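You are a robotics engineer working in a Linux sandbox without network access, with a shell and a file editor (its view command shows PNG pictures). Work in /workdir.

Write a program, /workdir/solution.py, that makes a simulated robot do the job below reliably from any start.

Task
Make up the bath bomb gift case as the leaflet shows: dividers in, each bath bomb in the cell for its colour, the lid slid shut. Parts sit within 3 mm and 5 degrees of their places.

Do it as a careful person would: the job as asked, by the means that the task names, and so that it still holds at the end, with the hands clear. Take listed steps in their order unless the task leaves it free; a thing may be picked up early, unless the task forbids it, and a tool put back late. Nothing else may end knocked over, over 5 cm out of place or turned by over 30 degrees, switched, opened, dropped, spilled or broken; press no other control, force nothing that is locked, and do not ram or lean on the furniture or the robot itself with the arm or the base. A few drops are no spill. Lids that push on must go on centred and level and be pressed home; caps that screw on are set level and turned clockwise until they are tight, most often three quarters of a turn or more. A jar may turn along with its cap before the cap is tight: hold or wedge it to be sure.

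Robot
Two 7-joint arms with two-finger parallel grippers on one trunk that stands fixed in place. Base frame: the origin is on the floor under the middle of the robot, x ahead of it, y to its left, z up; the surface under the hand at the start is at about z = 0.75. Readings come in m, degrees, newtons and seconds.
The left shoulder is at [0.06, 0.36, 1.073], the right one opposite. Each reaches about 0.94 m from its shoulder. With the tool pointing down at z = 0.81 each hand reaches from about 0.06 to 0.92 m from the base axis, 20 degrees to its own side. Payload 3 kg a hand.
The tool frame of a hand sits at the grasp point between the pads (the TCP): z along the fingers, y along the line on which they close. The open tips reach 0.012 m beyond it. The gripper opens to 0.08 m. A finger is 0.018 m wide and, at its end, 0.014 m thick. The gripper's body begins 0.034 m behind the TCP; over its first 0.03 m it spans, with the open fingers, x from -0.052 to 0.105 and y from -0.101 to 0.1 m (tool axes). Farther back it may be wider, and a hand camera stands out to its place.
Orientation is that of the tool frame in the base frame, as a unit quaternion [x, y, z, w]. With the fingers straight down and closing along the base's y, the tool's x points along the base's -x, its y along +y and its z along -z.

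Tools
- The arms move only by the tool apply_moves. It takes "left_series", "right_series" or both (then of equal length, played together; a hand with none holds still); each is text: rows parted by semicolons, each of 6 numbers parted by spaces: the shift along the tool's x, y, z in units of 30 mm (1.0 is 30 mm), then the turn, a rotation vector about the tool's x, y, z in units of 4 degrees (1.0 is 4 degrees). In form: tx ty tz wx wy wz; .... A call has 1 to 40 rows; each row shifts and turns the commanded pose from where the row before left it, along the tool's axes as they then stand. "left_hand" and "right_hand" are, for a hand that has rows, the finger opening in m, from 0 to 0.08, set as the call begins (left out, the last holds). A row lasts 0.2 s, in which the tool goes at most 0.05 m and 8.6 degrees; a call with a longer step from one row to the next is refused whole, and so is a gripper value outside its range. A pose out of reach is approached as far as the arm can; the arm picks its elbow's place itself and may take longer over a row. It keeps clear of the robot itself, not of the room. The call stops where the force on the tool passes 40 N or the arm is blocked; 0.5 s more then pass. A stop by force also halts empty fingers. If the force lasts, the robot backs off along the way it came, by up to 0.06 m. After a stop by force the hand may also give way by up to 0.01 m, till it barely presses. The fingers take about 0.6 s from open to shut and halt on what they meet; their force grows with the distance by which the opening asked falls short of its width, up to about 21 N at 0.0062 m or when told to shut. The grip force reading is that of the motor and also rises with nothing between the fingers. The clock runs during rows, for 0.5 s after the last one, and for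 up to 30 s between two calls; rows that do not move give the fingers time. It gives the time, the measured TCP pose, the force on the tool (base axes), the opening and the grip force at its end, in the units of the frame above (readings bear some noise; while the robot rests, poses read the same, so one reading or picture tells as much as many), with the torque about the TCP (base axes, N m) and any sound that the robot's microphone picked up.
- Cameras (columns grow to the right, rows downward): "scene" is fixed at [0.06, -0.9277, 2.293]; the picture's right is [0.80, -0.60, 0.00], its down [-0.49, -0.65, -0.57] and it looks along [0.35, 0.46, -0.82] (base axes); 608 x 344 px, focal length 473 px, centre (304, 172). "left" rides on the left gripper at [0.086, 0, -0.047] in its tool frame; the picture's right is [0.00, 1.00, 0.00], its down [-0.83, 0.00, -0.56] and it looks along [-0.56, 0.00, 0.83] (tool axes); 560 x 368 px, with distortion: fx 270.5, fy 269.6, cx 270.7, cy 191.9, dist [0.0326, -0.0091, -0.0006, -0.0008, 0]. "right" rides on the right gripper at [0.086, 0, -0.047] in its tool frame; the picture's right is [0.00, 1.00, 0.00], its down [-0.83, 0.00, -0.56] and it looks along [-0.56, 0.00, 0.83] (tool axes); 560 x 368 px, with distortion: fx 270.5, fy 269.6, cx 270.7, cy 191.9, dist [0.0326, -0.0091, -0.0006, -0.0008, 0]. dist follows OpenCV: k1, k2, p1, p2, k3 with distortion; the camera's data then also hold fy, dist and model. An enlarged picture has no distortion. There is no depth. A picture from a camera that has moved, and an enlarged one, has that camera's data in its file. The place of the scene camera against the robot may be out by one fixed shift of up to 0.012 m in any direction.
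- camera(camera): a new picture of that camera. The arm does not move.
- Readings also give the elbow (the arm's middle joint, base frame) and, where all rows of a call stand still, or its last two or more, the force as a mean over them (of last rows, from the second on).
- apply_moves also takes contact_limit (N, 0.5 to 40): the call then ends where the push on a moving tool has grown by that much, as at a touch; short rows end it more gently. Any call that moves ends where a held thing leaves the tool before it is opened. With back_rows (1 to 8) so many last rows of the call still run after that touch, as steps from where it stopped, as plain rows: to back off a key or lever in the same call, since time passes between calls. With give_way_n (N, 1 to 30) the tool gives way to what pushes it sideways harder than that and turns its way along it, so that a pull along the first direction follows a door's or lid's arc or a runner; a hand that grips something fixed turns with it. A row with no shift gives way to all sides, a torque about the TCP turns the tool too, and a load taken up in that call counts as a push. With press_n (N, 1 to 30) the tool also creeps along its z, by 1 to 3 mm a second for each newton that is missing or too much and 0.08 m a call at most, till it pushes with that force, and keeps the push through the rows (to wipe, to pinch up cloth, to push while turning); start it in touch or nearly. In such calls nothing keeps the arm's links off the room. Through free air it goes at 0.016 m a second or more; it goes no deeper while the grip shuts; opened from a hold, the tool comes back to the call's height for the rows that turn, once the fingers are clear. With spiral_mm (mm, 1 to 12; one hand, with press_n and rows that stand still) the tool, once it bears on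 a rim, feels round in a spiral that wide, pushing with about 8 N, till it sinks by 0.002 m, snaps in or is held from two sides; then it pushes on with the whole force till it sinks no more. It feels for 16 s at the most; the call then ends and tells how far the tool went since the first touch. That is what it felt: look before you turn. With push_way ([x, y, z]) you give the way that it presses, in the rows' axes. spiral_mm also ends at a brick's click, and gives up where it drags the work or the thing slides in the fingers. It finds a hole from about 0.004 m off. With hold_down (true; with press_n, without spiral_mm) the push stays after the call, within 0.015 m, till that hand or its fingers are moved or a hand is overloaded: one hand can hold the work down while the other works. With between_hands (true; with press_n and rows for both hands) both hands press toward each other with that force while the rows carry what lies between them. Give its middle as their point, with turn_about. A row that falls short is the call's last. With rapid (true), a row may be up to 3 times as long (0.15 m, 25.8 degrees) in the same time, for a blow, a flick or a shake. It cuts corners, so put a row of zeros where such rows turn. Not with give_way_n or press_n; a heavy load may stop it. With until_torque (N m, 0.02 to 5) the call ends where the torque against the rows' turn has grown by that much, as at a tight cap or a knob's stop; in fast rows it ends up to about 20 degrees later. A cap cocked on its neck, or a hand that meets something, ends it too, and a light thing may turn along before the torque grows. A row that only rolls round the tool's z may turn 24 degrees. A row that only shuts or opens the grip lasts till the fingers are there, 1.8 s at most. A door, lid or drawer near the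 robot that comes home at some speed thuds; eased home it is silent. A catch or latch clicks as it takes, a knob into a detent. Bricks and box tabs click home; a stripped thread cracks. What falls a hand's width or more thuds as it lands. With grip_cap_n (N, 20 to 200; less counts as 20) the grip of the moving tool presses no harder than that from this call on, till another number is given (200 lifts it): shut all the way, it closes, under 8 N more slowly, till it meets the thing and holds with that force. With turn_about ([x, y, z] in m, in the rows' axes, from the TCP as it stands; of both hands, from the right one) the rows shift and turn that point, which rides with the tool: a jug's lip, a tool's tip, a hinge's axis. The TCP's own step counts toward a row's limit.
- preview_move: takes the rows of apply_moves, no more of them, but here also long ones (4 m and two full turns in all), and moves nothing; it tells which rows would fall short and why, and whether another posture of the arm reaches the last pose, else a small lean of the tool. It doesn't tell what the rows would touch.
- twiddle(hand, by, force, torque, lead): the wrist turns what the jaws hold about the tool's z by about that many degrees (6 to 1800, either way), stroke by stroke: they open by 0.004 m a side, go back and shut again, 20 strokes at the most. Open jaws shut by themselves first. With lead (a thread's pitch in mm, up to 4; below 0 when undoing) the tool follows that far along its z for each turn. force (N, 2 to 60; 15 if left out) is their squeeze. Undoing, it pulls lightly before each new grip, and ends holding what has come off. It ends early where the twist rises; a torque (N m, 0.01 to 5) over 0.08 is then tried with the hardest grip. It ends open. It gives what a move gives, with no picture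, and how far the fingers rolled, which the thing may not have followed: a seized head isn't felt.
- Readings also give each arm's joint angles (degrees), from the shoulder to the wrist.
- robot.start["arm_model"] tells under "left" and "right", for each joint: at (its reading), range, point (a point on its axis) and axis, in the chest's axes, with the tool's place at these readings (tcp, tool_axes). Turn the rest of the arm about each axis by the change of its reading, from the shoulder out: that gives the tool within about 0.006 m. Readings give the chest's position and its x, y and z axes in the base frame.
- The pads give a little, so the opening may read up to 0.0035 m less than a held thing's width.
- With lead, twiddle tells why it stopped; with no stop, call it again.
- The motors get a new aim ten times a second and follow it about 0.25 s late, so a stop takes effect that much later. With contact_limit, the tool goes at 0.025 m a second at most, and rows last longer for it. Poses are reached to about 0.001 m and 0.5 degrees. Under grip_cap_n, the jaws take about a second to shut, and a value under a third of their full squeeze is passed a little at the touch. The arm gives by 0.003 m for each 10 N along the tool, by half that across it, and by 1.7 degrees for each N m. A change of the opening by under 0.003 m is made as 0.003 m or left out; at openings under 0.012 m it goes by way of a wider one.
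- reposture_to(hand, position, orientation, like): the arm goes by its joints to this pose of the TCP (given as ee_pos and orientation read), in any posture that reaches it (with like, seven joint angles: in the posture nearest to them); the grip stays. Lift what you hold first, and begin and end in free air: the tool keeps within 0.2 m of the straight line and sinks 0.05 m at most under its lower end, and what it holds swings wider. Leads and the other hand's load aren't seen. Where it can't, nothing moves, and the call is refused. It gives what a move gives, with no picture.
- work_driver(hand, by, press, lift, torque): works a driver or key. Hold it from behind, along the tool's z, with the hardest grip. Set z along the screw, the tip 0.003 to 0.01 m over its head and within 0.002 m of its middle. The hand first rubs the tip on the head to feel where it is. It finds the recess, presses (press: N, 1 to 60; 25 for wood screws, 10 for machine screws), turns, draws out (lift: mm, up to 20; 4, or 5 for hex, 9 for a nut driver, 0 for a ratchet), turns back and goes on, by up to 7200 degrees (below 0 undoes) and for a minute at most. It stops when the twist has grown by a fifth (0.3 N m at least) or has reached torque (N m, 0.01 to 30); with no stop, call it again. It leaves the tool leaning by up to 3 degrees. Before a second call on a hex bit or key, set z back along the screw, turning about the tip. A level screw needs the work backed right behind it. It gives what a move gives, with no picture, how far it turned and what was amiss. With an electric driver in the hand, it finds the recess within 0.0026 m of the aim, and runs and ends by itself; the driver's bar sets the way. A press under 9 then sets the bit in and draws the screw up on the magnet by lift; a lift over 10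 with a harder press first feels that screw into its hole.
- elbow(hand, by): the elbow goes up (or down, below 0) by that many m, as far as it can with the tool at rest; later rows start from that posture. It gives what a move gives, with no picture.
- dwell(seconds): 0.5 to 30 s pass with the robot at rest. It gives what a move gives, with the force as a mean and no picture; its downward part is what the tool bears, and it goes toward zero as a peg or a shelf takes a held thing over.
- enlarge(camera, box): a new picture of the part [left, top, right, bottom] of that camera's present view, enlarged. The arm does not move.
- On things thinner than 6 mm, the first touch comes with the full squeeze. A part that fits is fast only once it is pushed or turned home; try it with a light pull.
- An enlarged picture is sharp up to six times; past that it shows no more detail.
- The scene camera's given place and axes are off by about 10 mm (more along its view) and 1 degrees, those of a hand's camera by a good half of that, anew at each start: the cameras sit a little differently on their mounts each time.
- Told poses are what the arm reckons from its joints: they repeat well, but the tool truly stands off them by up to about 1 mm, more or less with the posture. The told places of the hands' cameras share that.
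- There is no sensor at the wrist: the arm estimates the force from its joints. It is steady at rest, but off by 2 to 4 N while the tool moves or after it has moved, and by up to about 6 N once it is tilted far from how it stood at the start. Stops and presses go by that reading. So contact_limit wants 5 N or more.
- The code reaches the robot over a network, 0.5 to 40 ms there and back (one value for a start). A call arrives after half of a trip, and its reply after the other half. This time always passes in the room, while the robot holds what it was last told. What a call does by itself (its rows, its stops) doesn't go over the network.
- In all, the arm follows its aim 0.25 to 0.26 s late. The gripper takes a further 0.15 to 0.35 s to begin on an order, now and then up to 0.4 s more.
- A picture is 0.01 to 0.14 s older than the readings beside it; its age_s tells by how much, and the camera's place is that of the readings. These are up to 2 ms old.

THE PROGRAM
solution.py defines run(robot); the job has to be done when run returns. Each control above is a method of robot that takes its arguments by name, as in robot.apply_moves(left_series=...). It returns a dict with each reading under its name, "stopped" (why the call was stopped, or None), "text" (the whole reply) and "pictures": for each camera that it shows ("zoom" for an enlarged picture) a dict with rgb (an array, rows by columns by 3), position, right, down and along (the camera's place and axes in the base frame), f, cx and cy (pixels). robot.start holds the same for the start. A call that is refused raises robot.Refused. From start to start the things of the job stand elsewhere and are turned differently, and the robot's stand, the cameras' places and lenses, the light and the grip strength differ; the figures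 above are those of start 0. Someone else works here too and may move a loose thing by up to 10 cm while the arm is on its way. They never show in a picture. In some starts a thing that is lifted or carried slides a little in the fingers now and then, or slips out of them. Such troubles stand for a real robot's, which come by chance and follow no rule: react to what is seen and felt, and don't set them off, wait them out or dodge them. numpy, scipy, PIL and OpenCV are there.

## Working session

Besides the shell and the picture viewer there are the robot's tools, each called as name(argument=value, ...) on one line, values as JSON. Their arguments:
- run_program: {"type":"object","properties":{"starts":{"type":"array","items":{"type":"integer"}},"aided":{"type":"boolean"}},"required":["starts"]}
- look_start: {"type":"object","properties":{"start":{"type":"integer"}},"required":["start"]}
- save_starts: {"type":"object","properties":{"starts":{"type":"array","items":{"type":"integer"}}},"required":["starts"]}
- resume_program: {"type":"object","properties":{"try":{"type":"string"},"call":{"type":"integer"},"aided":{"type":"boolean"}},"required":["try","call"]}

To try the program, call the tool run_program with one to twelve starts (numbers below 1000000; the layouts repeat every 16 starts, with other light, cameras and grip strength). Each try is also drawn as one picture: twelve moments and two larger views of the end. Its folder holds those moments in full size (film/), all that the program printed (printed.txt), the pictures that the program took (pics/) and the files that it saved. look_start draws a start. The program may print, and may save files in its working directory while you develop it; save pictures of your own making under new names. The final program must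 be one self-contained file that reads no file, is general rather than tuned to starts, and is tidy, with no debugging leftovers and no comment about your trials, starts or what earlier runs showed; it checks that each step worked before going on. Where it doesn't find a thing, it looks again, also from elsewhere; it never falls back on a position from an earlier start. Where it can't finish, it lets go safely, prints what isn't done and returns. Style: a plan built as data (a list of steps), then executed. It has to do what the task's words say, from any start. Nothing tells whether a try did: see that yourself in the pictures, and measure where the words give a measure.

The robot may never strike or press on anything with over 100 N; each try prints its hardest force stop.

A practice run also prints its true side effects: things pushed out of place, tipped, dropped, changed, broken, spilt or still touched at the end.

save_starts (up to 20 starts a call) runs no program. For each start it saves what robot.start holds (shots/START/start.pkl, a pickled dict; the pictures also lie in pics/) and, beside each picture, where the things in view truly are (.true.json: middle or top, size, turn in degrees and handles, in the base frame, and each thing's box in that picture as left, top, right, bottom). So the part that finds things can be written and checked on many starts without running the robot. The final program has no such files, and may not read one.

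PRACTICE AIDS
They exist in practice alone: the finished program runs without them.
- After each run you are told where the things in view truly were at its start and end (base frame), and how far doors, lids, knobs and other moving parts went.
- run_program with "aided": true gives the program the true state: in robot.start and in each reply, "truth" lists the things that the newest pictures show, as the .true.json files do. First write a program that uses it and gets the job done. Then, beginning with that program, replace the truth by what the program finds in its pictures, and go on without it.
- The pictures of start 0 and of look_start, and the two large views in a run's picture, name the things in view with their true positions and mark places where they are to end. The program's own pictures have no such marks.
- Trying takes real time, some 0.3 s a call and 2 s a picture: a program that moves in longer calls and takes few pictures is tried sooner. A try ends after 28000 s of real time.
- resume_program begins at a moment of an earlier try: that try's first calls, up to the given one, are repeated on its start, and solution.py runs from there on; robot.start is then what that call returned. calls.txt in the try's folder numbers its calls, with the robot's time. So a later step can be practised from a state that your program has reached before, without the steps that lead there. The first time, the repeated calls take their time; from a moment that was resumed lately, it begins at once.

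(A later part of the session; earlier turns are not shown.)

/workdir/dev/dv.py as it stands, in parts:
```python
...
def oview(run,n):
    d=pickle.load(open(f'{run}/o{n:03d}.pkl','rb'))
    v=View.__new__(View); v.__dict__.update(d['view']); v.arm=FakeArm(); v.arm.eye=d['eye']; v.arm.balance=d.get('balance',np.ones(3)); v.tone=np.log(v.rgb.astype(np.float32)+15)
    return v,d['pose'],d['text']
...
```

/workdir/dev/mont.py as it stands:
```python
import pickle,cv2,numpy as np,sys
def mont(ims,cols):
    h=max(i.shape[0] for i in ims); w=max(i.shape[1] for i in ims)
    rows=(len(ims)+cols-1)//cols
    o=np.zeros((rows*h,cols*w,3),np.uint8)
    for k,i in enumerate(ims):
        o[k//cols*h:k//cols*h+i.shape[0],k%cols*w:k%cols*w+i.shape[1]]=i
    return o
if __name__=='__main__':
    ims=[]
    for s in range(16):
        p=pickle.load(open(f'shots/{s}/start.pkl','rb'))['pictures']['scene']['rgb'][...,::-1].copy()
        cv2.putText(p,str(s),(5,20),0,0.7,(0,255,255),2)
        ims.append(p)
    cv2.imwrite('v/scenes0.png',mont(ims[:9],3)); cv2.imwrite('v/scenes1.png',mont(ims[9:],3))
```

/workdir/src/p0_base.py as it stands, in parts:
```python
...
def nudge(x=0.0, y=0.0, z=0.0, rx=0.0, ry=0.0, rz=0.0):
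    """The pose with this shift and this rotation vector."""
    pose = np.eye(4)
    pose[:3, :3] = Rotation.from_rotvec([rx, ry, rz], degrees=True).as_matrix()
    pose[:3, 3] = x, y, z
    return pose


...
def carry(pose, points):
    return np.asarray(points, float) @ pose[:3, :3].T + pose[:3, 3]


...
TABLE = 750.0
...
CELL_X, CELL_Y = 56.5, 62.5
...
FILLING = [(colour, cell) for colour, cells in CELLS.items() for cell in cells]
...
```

```bash
cd /workdir; sed -n 300,420p runs/028_start65/log.txt | cut -c1-230; grep -n "^END" runs/028_start65/log.txt
```

```text
in hand [ 0.4 -0.   2.3] [ 0.4 -0.1  2.7] [695.11 156.19 863.21] yaw -0.00 sup 1.00  #060
   mv r t=328.9 n=4 [694.2 155.4 835.4] yaw 0.4 F [0.1, -0.7, -0.3] open 43.7 31.8  
      align [ 0.24 -0.4   0.3  -0.07 -0.05  0.02]
   mv r t=330.2 n=4 [695.3 155.7 821.4] yaw 0.4 F [-0.1, -0.3, -0.8] open 43.7 31.5  
release [ 0.2 -0.7 68.8]
   mv r t=331.7 n=4 [695.3 155.7 821.4] yaw 0.4 F [-0.2, -0.3, -0.3] open 51.7 0.1  
   mv r t=333.3 n=5 [690.  152.7 865.6] yaw 0.4 F [-0.1, 0.2, 0.6] open 51.7 0.1  
see_case [638.51  94.03 750.02] yaw 0.18 sup 0.98  #061
===== put a blue bomb in cell (-1, -1)
   mv r t=336.1 n=10 [ 643.1 -146.6  862.3] yaw -35.1 F [-1.2, 0.7, 0.3] open 57.8 0.0  
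bomb [ 641.78 -145.38  780.  ] yaw -0.00 sup 0.98  #062
   mv r t=337.3 n=3 [ 641.7 -145.1  819.6] yaw -35.0 F [-1.8, 0.3, 0.1] open 57.8 0.0  
   mv r t=339.6 n=9 [ 642.2 -145.5  782.5] yaw -35.0 F [-1.7, 0.9, 0.1] open 57.8 0.1  
   mv r t=341.5 n=5 [ 642.3 -145.4  782.5] yaw -35.0 F [-1.7, 0.9, 0.1] open 43.7 32.1  
   mv r t=344.6 n=13 [581.8  31.8 861.4] yaw -0.0 F [-1.1, 0.0, 0.1] open 43.7 31.7  
      TRUTH in hand blue bath bomb [-0.0, 0.0, 2.0] 0
see_case [638.26  93.91 750.24] yaw 0.19 sup 0.98  #063
in hand [ 0.4 -0.   2.5] [ 0.5 -0.   2.4] [581.2   31.92 858.96] yaw -0.00 sup 1.00  #064
   mv r t=346.1 n=3 [582.5  31.1 841.6] yaw 0.5 F [-0.7, -0.2, 1.4] open 43.7 31.9  
      align [-0.1   0.24  0.46 -0.12  0.07  0.4 ]
   mv r t=347.5 n=4 [582.8  31.8 826.5] yaw 0.5 F [0.6, 0.0, -0.2] open 43.7 32.7  
release [ 0.3  0.4 73.7]
   mv r t=349.0 n=4 [582.8  31.7 826.5] yaw 0.5 F [0.6, 0.0, 0.3] open 51.7 0.1  
   mv r t=350.3 n=4 [582.6  31.4 861.9] yaw 0.5 F [0.0, 1.3, -0.1] open 51.7 0.0  
   mv r t=351.4 n=3 [622.1  31.2 861.7] yaw 0.5 F [-0.7, 0.3, 0.1] open 51.7 0.1  
see_case [638.61  93.87 749.98] yaw 0.24 sup 0.96  #065
===== put a yellow bomb in cell (0, 1)
   mv r t=353.7 n=7 [ 582.4 -140.1  861.7] yaw 0.1 F [-1.4, 0.9, -0.3] open 57.8 0.0  
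bomb [ 575.54 -142.79  780.03] yaw -0.00 sup 0.98  #066
   mv r t=355.0 n=3 [ 576.  -142.6  820.4] yaw 0.1 F [-0.5, -1.3, -0.3] open 57.8 0.1  
   mv r t=357.3 n=9 [ 576.  -142.2  781.5] yaw 0.1 F [-0.9, 0.3, 1.3] open 57.8 0.1  
   mv r t=359.0 n=5 [ 576.  -142.2  781.4] yaw -0.3 F [-1.4, 0.0, 1.7] open 43.7 31.7  
   mv r t=363.1 n=18 [637.3 157.1 862.8] yaw 0.2 F [-1.2, -0.5, 0.9] open 43.7 32.1  
      TRUTH in hand yellow bath bomb [-1.0, -0.0, 2.0] 0
see_case [638.38  93.83 750.15] yaw 0.22 sup 0.99  #067
in hand [ 0.5 -0.   1.4] [-0.  -0.   1.8] [637.49 156.95 860.86] yaw -0.00 sup 0.99  #068
   mv r t=364.9 n=4 [638.6 155.6 830.7] yaw 0.2 F [-2.0, 1.3, -0.6] open 43.7 31.7  
      align [ 0.24  0.72 -0.27  0.47 -0.03  0.02]
   mv r t=366.4 n=5 [638.  156.5 830.7] yaw 0.2 F [-1.8, 1.3, -0.7] open 43.7 31.5  
      align [-0.33 -0.51 -0.35  0.48 -0.    0.03]
   mv r t=367.8 n=4 [638.1 156.3 816.8] yaw 0.2 F [-1.3, 0.0, 0.3] open 43.7 31.9  
release [-0.1 -0.1 64.9]
   mv r t=369.3 n=4 [638.1 156.3 816.9] yaw 0.2 F [-1.3, 0.1, 0.9] open 51.7 0.1  
   mv r t=370.8 n=5 [638.4 156.2 861.5] yaw 0.2 F [-1.5, -0.3, 0.1] open 51.7 0.1  
see_case [638.44  93.89 750.04] yaw 0.26 sup 0.96  #069
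not in cell    #070
STUCK the bomb is not in its cell
===== put a yellow bomb in cell (0, 1)
   mv r t=375.7 n=20 [ 451.  -429.6 1082.5] yaw 0.2 F [0.4, 0.9, 0.6] open 51.7 0.0  
   mv l t=378.6 n=11 [ 500.8  100.4 1120. ] yaw 0.1 F [-0.3, -0.5, -1.4] open 79.7 0.1  
find_case [638.79  93.79 750.38] yaw 0.30 sup 0.98  #071
   mv l t=382.4 n=11 [ 449.8  430.6 1079. ] yaw -0.1 F [-0.7, 0.1, -0.8] open 79.7 0.0  
   mv r t=386.5 n=18 [643.1  83.9 944.8] yaw 0.1 F [-1.2, -0.4, -0.2] open 79.7 0.1  
see_case [638.59  93.66 749.94] yaw 0.26 sup 0.99  #072
cells [('p', (0, -1)), ('p', (1, 0)), ('p', (-1, 1)), ('b', (0, 0)), ('b', (1, 1)), ('b', (-1, -1)), ('y', (0, 1))]    #073
===== put a yellow bomb in cell (-1, 0)
   mv r t=389.7 n=11 [ 559.  -216.2 1070.5] yaw 0.1 F [-2.3, 0.7, -0.6] open 79.7 0.0  
bombs [('y', [642.0, -206.0, 776.0]), ('y', [507.0, -202.0, 774.0])]    #074
   mv r t=392.0 n=8 [ 641.3 -207.   861.6] yaw 0.0 F [-1.1, -0.8, -0.7] open 57.8 0.1  
bomb [ 638.99 -210.7   779.97] yaw -0.00 sup 0.99  #075
   mv r t=393.2 n=3 [ 639.2 -210.2  820. ] yaw 0.0 F [-1.1, 1.5, 0.4] open 57.8 0.1  
   mv r t=395.6 n=9 [ 639.  -210.5  782.6] yaw -0.1 F [0.0, 1.5, 0.1] open 57.8 0.1  
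   mv r t=397.5 n=5 [ 639.  -210.4  782.6] yaw -0.1 F [0.0, 1.7, 0.1] open 43.7 32.0  
   mv r t=401.7 n=18 [581.4  93.3 861.9] yaw 0.3 F [-1.1, 0.2, -1.3] open 43.7 31.5  
see_case [638.41  94.06 749.86] yaw 0.25 sup 0.98  #076
in hand [ 0.  -0.   2.6] [ 0.1 -0.   2.5] [581.09  93.64 859.23] yaw -0.00 sup 0.99  #077
   mv r t=403.7 n=5 [582.1  93.  815.3] yaw 0.3 F [-1.3, -0.8, 1.0] open 43.7 31.4  
      align [-0.11  0.78 -0.37  0.04  0.07  0.15]
   mv r t=405.2 n=5 [582.   94.5 815.1] yaw 0.3 F [-1.3, -0.9, 0.5] open 43.7 31.6  
      align [ 0.1  -0.62 -0.57  0.04  0.07  0.16]
   mv r t=406.8 n=5 [582.1  94.1 815. ] yaw 0.3 F [-1.2, -0.9, -0.9] open 43.7 31.6  
      align [ 0.1  -0.22 -0.67  0.04  0.07  0.16]
   mv r t=408.1 n=4 [581.9  94.1 802. ] yaw 0.3 F [-0.2, -0.3, -0.9] open 43.7 31.4  
release [-0.1  0.2 49.7]
   mv r t=409.8 n=4 [582.   94.1 802. ] yaw 0.3 F [-0.2, -0.2, -0.3] open 51.7 0.0  
   mv r t=411.6 n=6 [582.   93.7 862.7] yaw 0.3 F [-0.6, -0.2, -0.1] open 51.7 0.0  
   mv r t=412.7 n=3 [621.8  93.6 861.6] yaw 0.3 F [-0.2, 0.3, -0.3] open 51.7 0.1  
see_case [638.52  94.22 749.77] yaw 0.21 sup 0.95  #078
===== put a yellow bomb in cell (1, -1)
   mv r t=415.9 n=11 [ 507.1 -201.9  862.6] yaw -0.1 F [-0.8, -0.2, -0.4] open 57.8 0.0  
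bomb [ 506.95 -205.19  780.12] yaw -0.00 sup 1.00  #079
   mv r t=417.1 n=3 [ 506.8 -204.5  820.1] yaw -0.1 F [-0.3, 1.6, 0.7] open 57.8 0.1  
   mv r t=419.4 n=9 [ 506.5 -204.6  782.8] yaw -0.1 F [-0.8, -1.4, 1.1] open 57.8 0.0  
   mv r t=421.3 n=5 [ 506.5 -204.4  782.8] yaw -0.1 F [-0.5, -1.0, 1.2] open 43.6 32.1  
   mv r t=425.4 n=18 [693.8  32.8 862.6] yaw 0.3 F [-0.9, -0.1, -1.1] open 43.6 31.6  
      TRUTH in hand yellow bath bomb [-1.0, -1.0, 4.0] 1
see_case [638.66  93.94 749.97] yaw 0.30 sup 0.98  #080
in hand [-0.4 -0.   2.7] [-0.7 -0.1  2.9] [694.55  32.87 859.9 ] yaw -0.00 sup 0.99  #081
   mv r t=426.9 n=3 [694.5  31.4 841.7] yaw 0.3 F [-0.2, -0.2, 0.0] open 43.6 31.7  
      align [-0.54  0.3   0.99  0.13  0.13  0.11]
   mv r t=428.3 n=4 [694.6  31.5 826.7] yaw 0.3 F [-0.4, 0.4, 0.0] open 43.6 31.6  
release [-0.1 -0.3 73.8]
   mv r t=430.2 n=4 [694.6  31.5 826.5] yaw 0.3 F [-0.5, 0.3, 0.6] open 51.7 0.1  
   mv r t=431.5 n=4 [694.7  31.9 861.9] yaw 0.3 F [0.2, -0.5, -0.4] open 51.7 0.1  
see_case [638.76  94.07 749.81] yaw 0.29 sup 0.99  #082
===== check all the cells
   mv r t=433.4 n=5 [643.   83.8 942.7] yaw 0.3 F [-0.1, -0.2, -0.8] open 79.6 0.1  
see_case [638.46  93.95 750.29] yaw 0.24 sup 0.99  #083
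cells [('p', (0, -1)), ('p', (1, 0)), ('p', (-1, 1)), ('b', (0, 0)), ('b', (1, 1)), ('b', (-1, -1)), ('y', (-1, 0)), ('y', (0, 1))]    #084
   mv r t=436.7 n=11 [ 559.2 -216.6 1069.4] yaw 0.2 F [-0.8, 0.3, -0.1] open 79.6 0.1  
bombs []    #085
   mv r t=439.2 n=9 [ 417.8   -5.3 1069.2] yaw 0.1 F [0.0, -0.5, -0.3] open 79.6 0.0  
bombs []    #086
   mv r t=442.9 n=15 [ 599.1 -427.1 1071. ] yaw 0.1 F [-0.4, 1.2, 1.2] open 79.6 0.1  
bombs []    #087
   mv r t=444.7 n=6 [ 450.1 -429.6 1079.8] yaw -0.0 F [0.1, -0.7, 0.1] open 79.6 0.2  
   mv l t=446.3 n=5 [ 538.6  343.6 1070.4] yaw 0.1 F [1.4, -1.3, -1.7] open 79.7 0.0  
bombs []    #088
   mv l t=448.7 n=5 [ 449.5  430.4 1079.8] yaw -0.1 F [-0.3, -0.1, -0.1] open 79.7 0.0  
   mv r t=452.0 n=14 [ 669.5  -56.4 1069.2] yaw -0.1 F [-0.2, 0.0, -1.0] open 79.6 0.1  
bombs []    #089
   mv r t=456.1 n=17 [ 388.3 -507.1 1068. ] yaw 0.2 F [-0.2, 0.1, 0.3] open 79.6 0.1  
bombs []    #090
   mv r t=457.5 n=4 [ 450.7 -428.7 1080.2] yaw 0.0 F [-1.9, 0.5, -1.4] open 79.6 0.0  
   mv l t=459.0 n=5 [ 418.1  543.9 1069.7] yaw 0.2 F [-0.1, -0.1, -1.8] open 79.7 0.1  
bombs []    #091
STUCK no yellow bomb was found
===== check all the cells
   mv l t=463.5 n=14 [ 500.    98.7 1120.5] yaw 0.1 F [-0.6, 0.5, -0.4] open 79.7 0.1  
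find_case [638.5   93.77 750.28] yaw 0.26 sup 0.98  #092
   mv l t=467.2 n=11 [ 450.1  430.4 1079.4] yaw 0.1 F [1.5, 0.2, -0.6] open 79.7 0.0  
522:END wooden gift case [ 0.  0. 31.] -90.0 0
523:END long divider [-28.  -1.  21.] -90.0 0
524:END short divider [ 0. 31. 21.] 0.0 0
525:END long divider [28.  0. 21.] -90.0 0
526:END short divider [  1. -32.  21.] 0.0 0
527:END pink bath bomb [57.  0. 27.] -117.0 0
528:END pink bath bomb [-55.  62.  27.] -127.0 0
529:END yellow bath bomb [ 57. -63.  27.] -92.0 1
530:END blue bath bomb [57. 62. 27.] -142.0 8
531:END yellow bath bomb [ 0. 62. 27.] -92.0 1
532:END pink bath bomb [  0. -63.  27.] -28.0 1
533:END blue bath bomb [ 1.  0. 27.] -67.0 0
534:END blue bath bomb [-56. -63.  27.] -57.0 0
535:END yellow bath bomb [-56.   0.  27.] -92.0 0
536:END sliding lid [-101.  273.   32.] -92.0 0
537:END grey kit tray [-41. 268.  11.] -92.0 0
```

```bash
cd /workdir; sed -n 415,480p runs/028_start60/log.txt | cut -c1-230; cat dev/dv.py; cat dev/m.py
```

```text
===== slide the lid shut
   mv r t=461.6 n=17 [ 451.7 -430.7 1079.5] yaw 0.3 F [0.0, 0.3, 0.4] open 79.6 0.0  
   mv l t=463.6 n=7 [559.1 316.  946.6] yaw 0.2 F [-1.0, 0.8, -0.1] open 79.8 0.1  
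lid [592.16 316.03 771.5 ] yaw 0.71 sup 0.97  #082
   mv l t=465.7 n=7 [591.2 409.8 813.6] yaw 0.6 F [0.5, -1.2, 1.5] open 27.8 0.0  
   mv l t=467.4 n=2 [590.7 410.6 789.7] yaw 0.6 F [0.1, -0.5, 0.5] open 27.8 0.2  
   mv l t=469.3 n=5 [590.7 410.7 789.7] yaw 0.6 F [-0.1, 0.2, 1.7] open 12.6 45.0  
   mv l t=471.2 n=7 [590.4 411.1 850.1] yaw 0.6 F [0.7, 0.1, -1.1] open 12.6 44.8  
   mv l t=473.4 n=8 [671.5 343.4 852.5] yaw 0.1 F [-0.1, -0.5, -1.1] open 12.6 44.8  
   mv r t=477.6 n=18 [633.1 120.1 993. ] yaw 44.7 F [0.2, 0.8, 0.9] open 79.6 0.0  
      TRUTH in hand sliding lid [1.0, -94.0, 8.0] 0
see_case [670.52  52.13 750.06] yaw -0.04 sup 0.98  #083
lid held [-0.87 -1.73  1.17  0.3   0.59  0.03] [671.21 247.45 835.57] yaw 0.28 sup 0.84  #084
   mv l t=479.7 n=4 [671.4 345.6 833.8] yaw -0.5 F [0.1, -0.5, -0.6] open 12.6 44.4  
see_case [670.41  52.07 750.08] yaw -0.02 sup 0.97  #085
lid held [ 0.11 -0.21  0.78 -0.12  0.22  0.06] [670.53 248.91 817.93] yaw -0.23 sup 0.84  #086
   mv l t=484.1 n=16 [670.5 345.4 820.2] yaw -0.5 F [-0.4, -0.3, 0.8] open 12.6 44.3  
   mv l t=486.4 n=7 [670.6 324.1 819.5] yaw -0.2 F [0.9, -0.2, 1.2] open 12.6 44.9  
      TRUTH in hand sliding lid [0.0, -94.0, 6.0] 0
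see_case [670.38  52.03 750.16] yaw 0.03 sup 0.98  #087
lid held [ 0.15  0.03  1.48 -0.82  0.63 -0.22] [670.37 227.62 803.95] yaw -0.21 sup 0.93  #088
front edge 75.5 55.3
   mv r t=491.2 n=18 [ 451.1 -430.6 1081.3] yaw 0.2 F [0.1, -0.4, 0.2] open 79.6 0.0  
   mv l t=499.0 n=7 [671.1 148.6 820.5] yaw 0.0 F [1.4, 0.0, 7.9] open 12.6 44.9  
   mv l t=501.3 n=4 [671.1 148.6 820.5] yaw -0.1 F [-0.2, 0.5, 1.1] open 24.6 0.1  
   mv l t=502.6 n=4 [670.6 148.3 857.4] yaw -0.1 F [0.1, 0.0, 2.2] open 24.6 0.1  
   mv l t=504.4 n=6 [636.7  52.4 977.8] yaw 0.1 F [0.9, 1.9, 0.5] open 80.0 0.0  
see_case [670.55  50.58 750.14] yaw 0.07 sup 0.86  #089
lid shut [ 0.66  2.53 -0.46 -0.01  0.26 -0.15] [671.18  54.6  802.68] yaw -0.08 sup 0.97  #090
STUCK the lid is not shut
===== slide the lid shut
   mv l t=507.2 n=7 [ 500.3  101.  1120.3] yaw 0.2 F [-0.1, 0.2, 0.7] open 80.0 0.2  
find_case [670.17  50.71 750.2 ] yaw 0.05 sup 0.87  #091
   mv l t=510.3 n=7 [636.3  49.7 977.6] yaw -0.4 F [0.3, -0.4, 2.9] open 80.0 0.1  
see_case [670.77  50.39 750.63] yaw 0.09 sup 0.86  #092
lid shut [ 0.66  2.53 -0.4   0.03  0.18 -0.12] [671.44  54.41 803.23] yaw -0.03 sup 0.96  #093
   mv l t=512.9 n=7 [672.  149.  845.7] yaw -0.1 F [-0.2, -0.8, 1.6] open 27.8 0.0  
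   mv l t=514.7 n=2 [671.4 148.8 821.2] yaw -0.0 F [-0.7, 0.7, 1.4] open 27.8 0.1  
   mv l t=516.6 n=5 [671.4 148.8 821.2] yaw -0.1 F [-1.0, 1.0, 1.4] open 12.6 45.1  
   mv l t=522.3 n=26 [671.7 344.3 820.4] yaw -0.1 F [-0.6, -0.4, 2.1] open 12.6 45.8  
   mv l t=523.6 n=4 [671.3 343.6 850.6] yaw -0.0 F [-0.3, -0.8, -1.5] open 12.6 44.8  
   mv l t=524.5 n=2 [669.9 341.9 851.8] yaw -0.0 F [0.1, 1.0, -0.6] open 12.6 44.6  
   mv r t=528.8 n=18 [631.5 118.2 990.9] yaw 44.8 F [-0.5, -1.0, 0.7] open 79.6 0.1  
      TRUTH in hand sliding lid [1.0, -94.0, 8.0] 0
see_case [670.51  51.82 750.27] yaw 0.02 sup 0.97  #094
lid held [-1.32  1.2   0.3  -0.52 -0.3  -0.16] [669.02 248.91 834.23] yaw -0.07 sup 0.85  #095
   mv l t=530.9 n=4 [671.4 341.6 835.5] yaw -0.1 F [0.7, 0.6, -0.3] open 12.6 44.7  
see_case [670.12  52.13 749.94] yaw 0.03 sup 0.97  #096
lid held [ 0.47  1.63 -1.2   0.17  0.08  0.13] [670.69 250.15 816.06] yaw -0.06 sup 0.95  #097
   mv l t=535.3 n=16 [671.3 340.5 823.2] yaw 0.1 F [0.1, 0.7, 0.5] open 12.6 45.3  
   mv l t=537.5 n=7 [670.5 319.2 822.6] yaw 0.1 F [0.2, -1.2, 1.2] open 12.6 44.6  
see_case [670.13  52.15 749.92] yaw 0.02 sup 0.97  #098
lid held [ 0.18 -0.15  0.05 -0.25 -0.25 -0.05] [670.17 227.71 802.67] yaw 0.12 sup 0.96  #099
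front edge 75.2 52.6
   mv r t=542.3 n=18 [ 449.9 -430.5 1080. ] yaw 0.3 F [0.7, -0.7, -0.2] open 79.6 0.1  
   mv l t=550.1 n=7 [670.3 145.5 821.2] yaw -0.1 F [-1.3, 2.7, 3.2] open 12.6 45.0  
   mv l t=552.7 n=4 [670.2 145.6 821.2] yaw -0.2 F [0.2, -1.5, 0.6] open 24.6 0.1  
   mv l t=554.0 n=4 [670.1 142.7 860. ] yaw -0.2 F [0.3, -1.3, 0.9] open 24.6 0.0  
   mv l t=555.7 n=6 [636.1  51.7 977.7] yaw -0.0 F [-1.6, 0.6, 0.5] open 80.0 0.0  
see_case [670.61  49.83 750.22] yaw 0.05 sup 0.86  #100
lid shut [-0.2  -0.32 -0.47  0.03  0.16 -0.03] [670.42  51.02 802.75] yaw 0.02 sup 0.93  #101
===== push the tray back
   mv l t=558.9 n=10 [ 575.5  314.8 1056.3] yaw -0.1 F [0.5, 0.1, 0.7] open 80.0 0.0  
tray [652.1  314.68 750.02] yaw 0.71 sup 0.91  #102
   mv l t=559.9 n=2 [ 575.6  314.4 1056. ] yaw -0.1 F [0.7, 0.1, 0.4] open 80.0 0.1  
tray [652.19 315.1  750.02] yaw 0.75 sup 0.99  #103
import sys,glob,pickle,time,json
sys.path.insert(0,'/workdir/dev')
from mont import mont
for f in ('p0_base','p1_vision'): exec(open(f'/workdir/src/{f}.py').read())
np.set_printoptions(suppress=True,linewidth=200,precision=2)
class FakeArm:
    def __init__(s,opening=80): s.eye=np.eye(4); s.opening=opening; s.mount=nudge(86, 0, -47.5) @ nudge(ry=-34.2) @ nudge(rz=90)
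RUNS=sorted(glob.glob('/workdir/runs/01[01]_start*'),key=lambda r:int(r.split('start')[1]))
def getview(run,name,arm): return View(pickle.load(open(f'{run}/{name}.pkl','rb'))['pic'],arm)
def truth(run,name):
    T=[t for t in pickle.load(open(run+'/truth.pkl','rb')).values() if name in t['name']]
    return sorted(T,key=lambda t:t['centre'][0])
def tpose(t,z): return nudge(t['centre'][0]*1e3,t['centre'][1]*1e3,z,rz=t['yaw']+90)
def overlay(view,items,label='',S=1):
    im=cv2.resize(view.rgb[...,::-1].copy(),None,fx=S,fy=S,interpolation=cv2.INTER_CUBIC)
    for shape,pose in items:
        w,hit,n,sc,ok=view.edges(shape,pose,1.0)
        u=view.project(carry(pose,shape.points[w]))[0]
        good=(ok>0.5)&(norm(u-hit,axis=1)<np.maximum(0.6*sc,0.8))
        for p,g in zip(np.round((u+.5)*S-.5).astype(int),good):
            im[max(p[1],0):p[1]+1+(int(S>1)),max(p[0],0):p[0]+1+(int(S>1))]=(0,255,0) if g else (255,0,255)
    im=im[::-1,::-1].copy(); cv2.putText(im,label,(4,14),0,0.45,(0,255,255),1); return im
def oview(run,n):
    d=pickle.load(open(f'{run}/o{n:03d}.pkl','rb'))
    v=View.__new__(View); v.__dict__.update(d['view']); v.arm=FakeArm(); v.arm.eye=d['eye']; v.arm.balance=d.get('balance',np.ones(3)); v.tone=np.log(v.rgb.astype(np.float32)+15)
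    return v,d['pose'],d['text']
def ortho(v,pose,f,us,vs):
    U,V=np.meshgrid(us,vs); P=carry(pose,f(U,V)); px=v.project(P)[0].astype(np.float32)
    return cv2.remap(v.rgb[...,::-1].copy(),px,None,cv2.INTER_CUBIC)
def pview(run,name,eye=None,balance=(1,1,1),opening=80):
    d=json.load(open(f'{run}/pics/{name}.json')); d['rgb']=cv2.imread(f'{run}/pics/{name}.png')[...,::-1].copy()
    a=FakeArm(opening); a.balance=np.array(balance,float)
    if eye is not None: a.eye=eye
    return View(d,a)
import sys,cv2,numpy as np
sys.path.insert(0,'/workdir/dev')
from mont import mont
# usage: m.py out cols flip(0/1) scale files...
out,cols,flip,sc=sys.argv[1],int(sys.argv[2]),int(sys.argv[3]),float(sys.argv[4])
ims=[]
for f in sys.argv[5:]:
    i=cv2.imread(f)
    if flip:i=i[::-1,::-1].copy()
    if sc!=1:i=cv2.resize(i,None,fx=sc,fy=sc,interpolation=cv2.INTER_CUBIC if sc>1 else cv2.INTER_AREA)
    cv2.putText(i,'/'.join(f.split('/')[-2:]).replace('.png',''),(4,14),0,0.45,(0,255,255),1)
    ims.append(i)
cv2.imwrite(out,mont(ims,cols))
```

```bash
cd /workdir/runs; python3 ../dev/m.py ../v/a.png 2 0 1.4 028_start65/o070.jpg 028_start65/o084.jpg 028_start58/o082.jpg 028_start58/o086.jpg
```

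```text
(no output)
```

View /workdir/v/a.png

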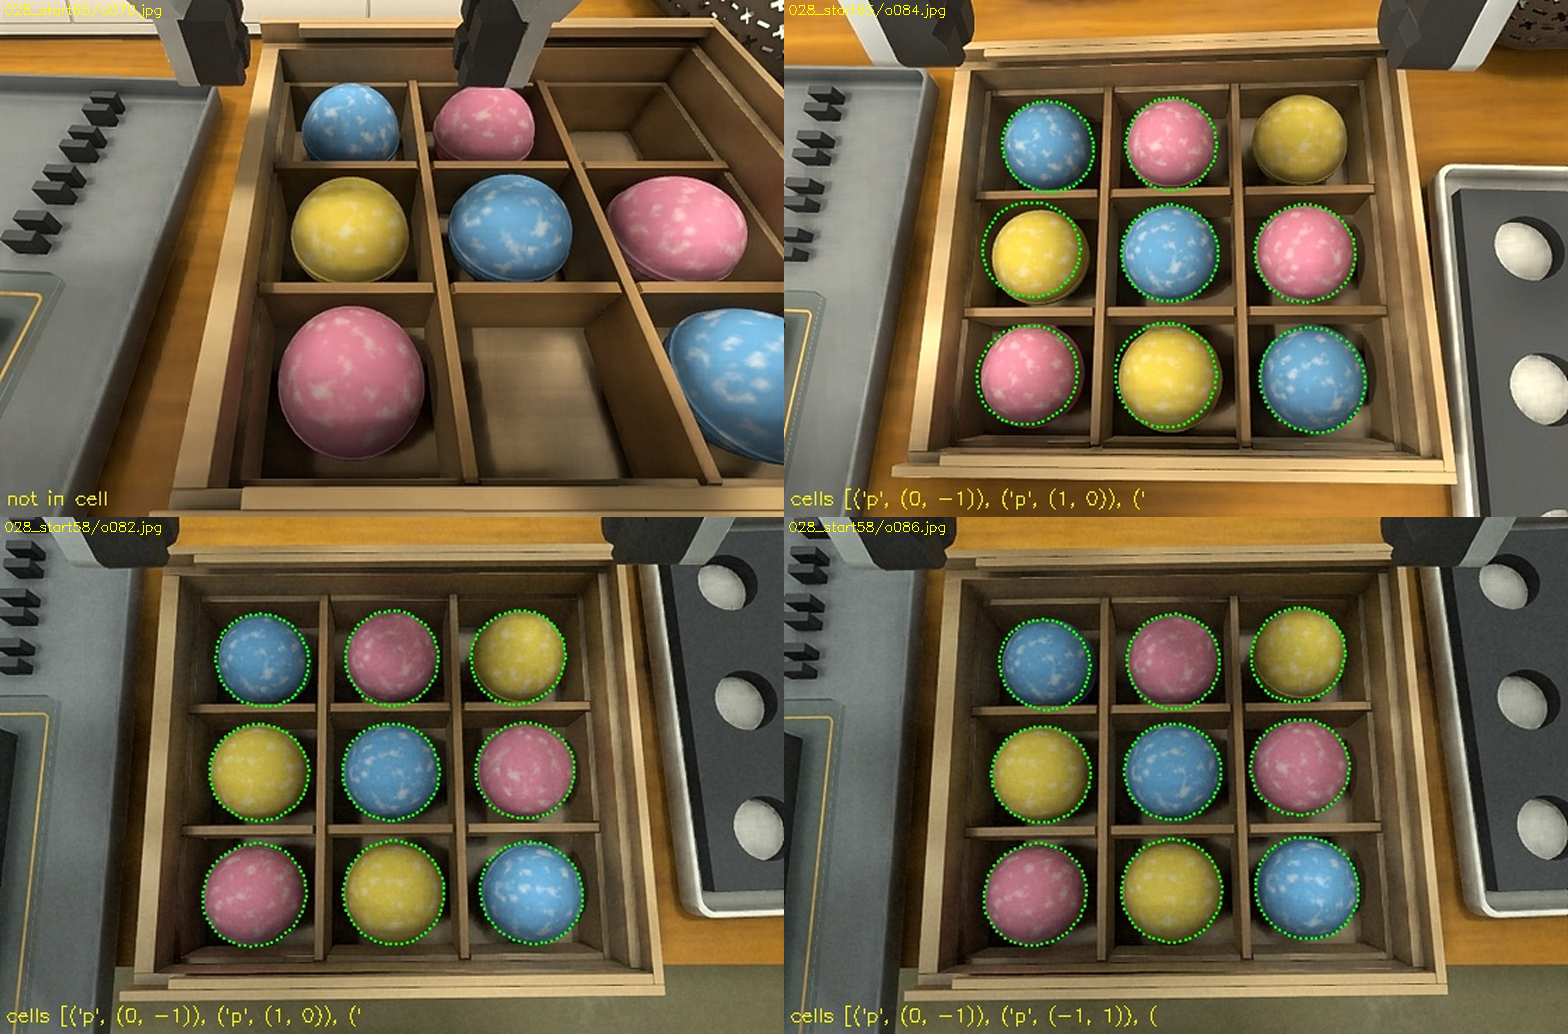

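```bash
cd /workdir; cat > dev/t58.py <<'E'
exec(open('/workdir/dev/dv.py').read())
run='/workdir/runs/'+sys.argv[1]
for n in range(int(sys.argv[2]),int(sys.argv[3])):
    try: v,pose,text=oview(run,n)
    except Exception: break
    if not text.startswith('see_case'): continue
    T=v.truth
    c=[t for t in T if 'case' in t['name']][0]
    C=nudge(c['centre'][0]*1e3,c['centre'][1]*1e3,TABLE,rz=c['yaw']+90)
    out={}
    for t in T:
        if 'bomb' in t['name']:
            p=carry(inv(C),np.array(t['centre'])*1e3)
            if abs(p[0])<90 and abs(p[1])<100 and p[2]<40:
                k=(round(p[0]/CELL_X),round(p[1]/CELL_Y))
                out[k]='%4.1f,%4.1f/%2d'%(p[0]-k[0]*CELL_X,p[1]-k[1]*CELL_Y,t['tilt'])
    print(n,c['centre'],c['tilt'],' | '.join(out.get(k,' '*12) for _,k in FILLING))
E
python3 dev/t58.py 028_start58 40 130
```

```text
40 [0.674, -0.096, 0.781] 0              |              |              |              |              |              |              |              |             
44 [0.674, -0.096, 0.781] 0              |              |              |              |              |              |              |              |             
46 [0.674, -0.096, 0.781] 0  1.5, 1.0/ 2 |              |              |              |              |              |              |              |             
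48 [0.674, -0.096, 0.781] 0  1.5, 1.0/ 2 |              |              |              |              |              |              |              |             
50 [0.674, -0.096, 0.781] 0  1.5, 1.0/ 2 |  3.5, 0.5/ 2 |              |              |              |              |              |              |             
52 [0.674, -0.096, 0.781] 0  1.5, 1.0/ 2 |  3.5, 0.5/ 2 |              |              |              |              |              |              |             
54 [0.674, -0.096, 0.781] 0  1.5, 1.0/ 2 |  3.5, 0.5/ 2 |  1.0, 0.5/ 0 |              |              |              |              |              |             
56 [0.674, -0.096, 0.781] 0  1.5, 1.0/ 2 |  3.5, 0.5/ 2 |  1.0, 0.5/ 0 |              |              |              |              |              |             
58 [0.674, -0.096, 0.781] 0  1.5, 1.0/ 2 |  3.5, 0.5/ 2 |  1.0, 0.5/ 0 |  1.0, 1.0/ 0 |              |              |              |              |             
60 [0.674, -0.096, 0.781] 0  1.5, 1.0/ 2 |  3.5, 0.5/ 2 |  1.0, 0.5/ 0 |  1.0, 1.0/ 0 |              |              |              |              |             
62 [0.674, -0.096, 0.781] 0  1.5, 1.0/ 2 |  3.5, 0.5/ 2 |  1.0, 0.5/ 1 |  1.0, 1.0/ 0 | -0.5, 0.5/ 0 |              |              |              |             
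64 [0.674, -0.096, 0.781] 0  1.5, 1.0/ 2 |  3.5, 0.5/ 2 |  1.0, 0.5/ 1 |  1.0, 1.0/ 0 | -0.5, 0.5/ 0 |              |              |              |             
66 [0.674, -0.096, 0.781] 0  1.5, 1.0/ 1 |  3.5, 0.5/ 2 |  1.0, 0.5/ 1 |  1.0, 1.0/ 0 | -0.5, 0.5/ 0 |  4.5, 0.5/ 0 |              |              |             
68 [0.674, -0.096, 0.781] 0  1.5, 1.0/ 1 |  3.5, 0.5/ 2 |  1.0, 0.5/ 1 |  1.0, 1.0/ 0 | -0.5, 0.5/ 0 |  4.5, 0.5/ 0 |              |              |             
70 [0.674, -0.096, 0.781] 0  0.5, 1.0/ 1 |  3.5, 0.5/ 2 |  0.0,-0.5/ 1 |  1.0, 1.0/ 0 | -0.5, 0.5/ 0 |  3.5, 0.5/ 0 |  3.0,-0.5/ 0 |              |             
72 [0.674, -0.096, 0.781] 0  0.5, 1.0/ 1 |  3.5, 0.5/ 2 |  0.0,-0.5/ 1 |  1.0, 1.0/ 0 | -0.5, 0.5/ 0 |  3.5, 0.5/ 0 |  3.0,-0.5/ 0 |              |             
74 [0.674, -0.096, 0.781] 0  0.5, 1.0/ 1 |  3.5, 0.5/ 2 |  0.0,-0.5/ 1 |  1.0, 1.0/ 1 | -0.5, 0.5/ 0 |  3.5, 0.5/ 0 |  3.0,-0.5/ 0 |  1.5, 0.0/ 0 |             
76 [0.674, -0.096, 0.781] 0  0.5, 1.0/ 1 |  3.5, 0.5/ 2 |  0.0,-0.5/ 1 |  1.0, 1.0/ 1 | -0.5, 0.5/ 0 |  3.5, 0.5/ 0 |  3.0,-0.5/ 0 |  1.5, 0.0/ 0 |             
78 [0.674, -0.096, 0.781] 0  0.5, 1.0/ 1 |  3.5, 0.5/ 2 |  0.0,-0.5/ 1 |  0.0, 1.0/ 1 | -0.5, 0.5/ 1 |  3.5, 0.5/ 0 |  3.0,-0.5/ 0 |  1.5, 0.0/ 0 |  0.5, 1.5/ 4
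79 [0.674, -0.096, 0.781] 0  0.5, 1.0/ 1 |  3.5, 0.5/ 2 |  0.0,-0.5/ 1 |  0.0, 1.0/ 1 | -0.5, 0.5/ 1 |  3.5, 0.5/ 0 |  3.0,-0.5/ 0 |  1.5, 0.0/ 0 |  0.5, 1.5/ 4
81 [0.674, -0.096, 0.781] 0 -0.5,-1.0/ 6 | -0.5,-0.5/13 | -1.0,-1.5/ 5 | -1.0, 0.0/ 6 | -1.5,-1.5/ 6 | -0.5,-1.5/12 | -1.0,-0.5/12 |  0.5,-1.0/ 4 | -0.5,-0.5/ 4
83 [0.674, -0.096, 0.781] 0 -0.5, 0.0/ 4 | -1.5,-1.5/16 | -1.0,-1.5/ 7 | -2.0,-1.0/ 9 | -0.5,-0.5/ 3 | -0.5,-1.5/13 | -2.0,-1.5/15 | -0.5,-2.0/ 6 | -1.5,-0.5/ 6
85 [0.674, -0.096, 0.781] 0 -1.5,-1.0/ 8 | -0.5, 0.5/11 |  1.0, 1.5/ 4 |  0.0, 0.0/ 5 | -2.5,-2.5/10 |  1.5, 1.5/ 6 | -1.0,-0.5/12 |  1.5, 1.0/ 2 |  1.5, 0.5/ 6
88 [0.674, -0.096, 0.781] 0 -0.5, 0.0/ 4 | -1.5,-0.5/14 |  0.0,-0.5/ 4 | -1.0,-2.0/ 8 | -0.5,-0.5/ 3 |  0.5,-0.5/10 | -2.0,-1.5/15 |  0.5, 0.0/ 2 |  0.5,-0.5/ 6
90 [0.674, -0.096, 0.781] 0 -1.5,-1.0/ 7 | -1.5,-0.5/14 |  1.0,-0.5/ 1 |  0.0, 0.0/ 3 | -2.5,-1.5/ 8 |  0.5,-0.5/ 8 | -1.0, 0.5/10 |  1.5, 0.0/ 2 |  0.5, 0.5/ 4
92 [0.674, -0.096, 0.781] 0 -0.5, 0.0/ 4 | -2.5,-1.5/17 |  0.0,-0.5/ 4 | -1.0,-1.0/ 6 | -0.5,-0.5/ 4 |  0.5,-0.5/ 9 | -2.0,-1.5/13 |  0.5, 0.0/ 2 |  0.5, 0.5/ 4
94 [0.674, -0.096, 0.781] 0 -1.5,-1.0/ 8 | -0.5,-0.5/13 | -1.0,-1.5/ 5 | -2.0,-2.0/10 | -2.5,-2.5/ 9 |  0.5,-0.5/ 8 | -1.0,-0.5/12 | -0.5,-1.0/ 3 | -0.5,-0.5/ 5
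97 [0.674, -0.096, 0.781] 0  0.5, 0.0/ 3 | -1.5,-1.5/14 |  1.0, 0.5/ 1 |  0.0,-1.0/ 5 | -1.5,-0.5/ 5 |  1.5,-0.5/ 8 | -3.0,-1.5/16 | -0.5,-1.0/ 3 |  0.5, 0.5/ 5
99 [0.674, -0.096, 0.781] 0 -0.5,-1.0/ 6 | -2.5,-1.5/17 |  0.0,-0.5/ 3 | -1.0,-1.0/ 8 | -1.5,-0.5/ 3 |  0.5,-0.5/10 | -1.0, 0.5/11 | -0.5,-2.0/ 6 | -0.5,-0.5/ 6
101 [0.674, -0.096, 0.781] 0 -0.5, 0.0/ 5 | -0.5,-0.5/11 |  1.0,-0.5/ 1 | -1.0,-1.0/ 7 | -2.5,-1.5/ 9 |  1.5, 0.5/ 6 | -2.0,-1.5/15 | -0.5,-1.0/ 4 | -0.5,-1.5/ 6
103 [0.674, -0.096, 0.781] 0 -1.5,-1.0/ 8 | -1.5,-0.5/13 |  1.0,-0.5/ 2 | -1.0,-2.0/ 9 | -1.5,-0.5/ 3 |  1.5, 0.5/ 7 |  0.0, 0.5/10 | -0.5,-1.0/ 5 | -0.5,-0.5/ 4
106 [0.674, -0.096, 0.781] 0  0.5, 0.0/ 3 | -1.5,-1.5/13 |  1.0,-0.5/ 1 |  0.0,-1.0/ 5 | -2.5,-1.5/ 8 |  1.5, 0.5/ 6 | -1.0,-0.5/12 | -0.5,-1.0/ 5 | -0.5,-0.5/ 4
108 [0.674, -0.096, 0.781] 0 -0.5, 0.0/ 4 | -1.5,-1.5/15 |  1.0,-0.5/ 2 | -1.0,-1.0/ 6 | -0.5, 0.5/ 1 |  1.5, 0.5/ 6 | -2.0,-0.5/13 | -0.5,-2.0/ 5 | -0.5,-0.5/ 5
110 [0.674, -0.096, 0.781] 0 -1.5,-1.0/ 8 | -0.5,-0.5/12 |  0.0,-0.5/ 3 | -1.0,-2.0/ 9 | -1.5,-0.5/ 6 |  1.5, 0.5/ 6 | -1.0, 0.5/11 | -0.5,-2.0/ 6 | -0.5,-0.5/ 4
112 [0.674, -0.096, 0.781] 0 -0.5, 0.0/ 4 | -1.5,-1.5/14 |  0.0,-0.5/ 3 |  0.0,-1.0/ 6 | -1.5,-0.5/ 6 |  2.5, 0.5/ 5 | -2.0,-0.5/14 |  0.5, 0.0/ 3 | -0.5,-0.5/ 5
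115 [0.674, -0.096, 0.781] 0 -1.5,-1.0/ 7 | -2.5,-2.5/17 |  0.0,-1.5/ 5 | -1.0,-2.0/ 9 | -0.5,-0.5/ 3 |  1.5, 0.5/ 7 | -1.0, 0.5/11 | -0.5,-1.0/ 5 | -1.5,-1.5/ 7
117 [0.674, -0.096, 0.781] 0 -0.5, 0.0/ 5 | -0.5, 0.5/11 |  2.0, 1.5/ 4 |  0.0, 0.0/ 3 | -2.5,-2.5/10 |  2.5, 1.5/ 4 | -2.0,-1.5/14 |  0.5, 0.0/ 2 |  0.5, 1.5/ 4
119 [0.674, -0.096, 0.781] 0 -1.5,-1.0/ 8 | -1.5,-0.5/14 |  1.0, 0.5/ 1 | -1.0,-1.0/ 6 | -1.5,-0.5/ 3 |  0.5,-0.5/10 | -1.0,-0.5/11 | -0.5,-1.0/ 3 | -0.5, 0.5/ 3
121 [0.674, -0.096, 0.781] 0  0.5, 0.0/ 2 | -1.5,-1.5/16 |  1.0,-0.5/ 1 | -1.0,-1.0/ 8 | -1.5,-0.5/ 5 | -0.5,-1.5/12 | -1.0,-0.5/12 | -0.5,-1.0/ 5 | -0.5,-0.5/ 4
```

```bash
cd /workdir; ls runs/028_start58 | grep -v "^o[0-9]"; ls runs/028_start58/film; grep -n "find_case\|calibrated\|bring" runs/028_start58/log.txt | head; cat runs/028_start58/printed.txt | tail -30 | cut -c1-300
```

```text
cal.pkl
calls.txt
film
film.png
log.txt
pics
printed.txt
solution.py
00_0s.png
01_38s.png
02_76s.png
03_114s.png
04_163s.png
05_233s.png
06_363s.png
07_499s.png
08_649s.png
09_763s.png
10_894s.png
11_977s.png
4:find_case [686.86 148.39 749.12] yaw 0.30 sup 0.38  #001
6:find_case [804.77 -92.04 746.27] yaw -2.11 sup 0.60  #002
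16:calibrated left eye [ 1.91 -0.15 13.33 -0.18 -0.22 -0.09] miss 0.5 [801.87 -95.12 750.  ] yaw -2.13  
17:===== bring the case within reach
38:calibrated right eye [ 0.12 -4.14  3.93  0.38 -0.16  0.3 ] miss 0.4 [675.18 -96.4  750.  ] yaw 0.36  
502:find_case [674.13 -95.49 749.82] yaw 0.51 sup 0.95  #087
588:find_case [674.41 -95.17 749.9 ] yaw 0.56 sup 0.95  #096
666:find_case [674.78 -95.39 749.6 ] yaw 0.56 sup 0.95  #105
744:find_case [674.61 -95.24 749.83] yaw 0.55 sup 0.95  #114
check all the cells: the bombs do not all lie in the middle of their cells
check all the cells: the bombs do not all lie in the middle of their cells
check all the cells: the bombs do not all lie in the middle of their cells
check all the cells: the bombs do not all lie in the middle of their cells
check all the cells: the bombs do not all lie in the middle of their cells
Not done: check all the cells; slide the lid shut; push the tray back
```

```bash
cd /workdir/runs; python3 ../dev/m.py ../v/a.png 2 0 1.3 028_start58/film/00_0s.png 028_start58/film/11_977s.png 028_start58/o087.jpg 028_start58/o006.jpg 028_start58/o009.jpg 028_start58/o012.jpg; sed -n 17,40p 028_start58/log.txt | cut -c1-170
```

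```text
===== bring the case within reach
   mv l t=20.9 n=12 [751.2   6.  911.4] yaw -1.9 F [0.2, -0.8, -0.7] open 29.8 0.1  
see_case [802.12 -95.06 749.85] yaw -2.17 sup 0.90  #007
   mv l t=22.5 n=4 [750.7   6.4 826.2] yaw -2.1 F [1.4, -0.5, -1.0] open 29.8 0.1  
   mv l t=24.2 n=2 [750.9   6.2 802. ] yaw -2.1 F [1.3, 0.1, -0.9] open 29.8 0.1  
   mv l t=26.1 n=5 [751.    6.2 802.2] yaw -2.5 F [2.3, 0.0, -0.8] open 7.7 44.1  
   mv l t=30.2 n=18 [619.1   3.9 802.2] yaw -0.1 F [1.2, -0.4, -1.1] open 7.7 44.4  
   mv l t=31.8 n=4 [618.8   3.6 802.2] yaw 0.3 F [0.7, -0.2, -1.4] open 14.9 0.1  
   mv l t=33.1 n=4 [618.5   2.8 842.2] yaw 0.3 F [1.2, 0.2, -1.9] open 14.9 0.0  
   mv l t=34.4 n=4 [619.7   3.9 911.6] yaw -0.1 F [0.1, -1.5, -1.7] open 14.9 0.1  
see_case [674.14 -95.32 750.08] yaw 0.51 sup 0.92  #008
===== calibrate the right camera
   mv l t=38.2 n=15 [ 449.6  430.8 1078.9] yaw -0.2 F [1.2, -1.5, -1.4] open 14.9 0.0  
   mv r t=41.3 n=13 [571.8 -67.6 949.4] yaw -14.9 F [-2.3, -1.5, 1.0] open 79.9 0.1  
cal [676.65 -96.38 756.92] yaw 0.70 sup 0.92  #009
   mv r t=43.2 n=5 [ 605.2 -185.4  970.4] yaw 0.3 F [-1.2, -0.6, 0.5] open 79.9 0.0  
cal [677.6  -95.63 756.47] yaw 0.69 sup 0.92  #010
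   mv r t=45.5 n=7 [669.6 -97.5 982.5] yaw 30.0 F [-0.5, 0.9, -0.4] open 79.9 0.1  
cal [678.71 -93.24 755.5 ] yaw 0.69 sup 0.90  #011
   mv r t=47.8 n=7 [ 590.4 -132.4  969.4] yaw 64.8 F [-1.4, 2.4, -0.3] open 79.9 0.1  
cal [676.12 -93.14 756.89] yaw 0.69 sup 0.91  #012
calibrated right eye [ 0.12 -4.14  3.93  0.38 -0.16  0.3 ] miss 0.4 [675.18 -96.4  750.  ] yaw 0.36  
===== find the tray
   mv r t=50.9 n=11 [ 450.  -429.5 1080.2] yaw -0.0 F [0.2, 0.4, 1.2] open 79.9 0.1  
```

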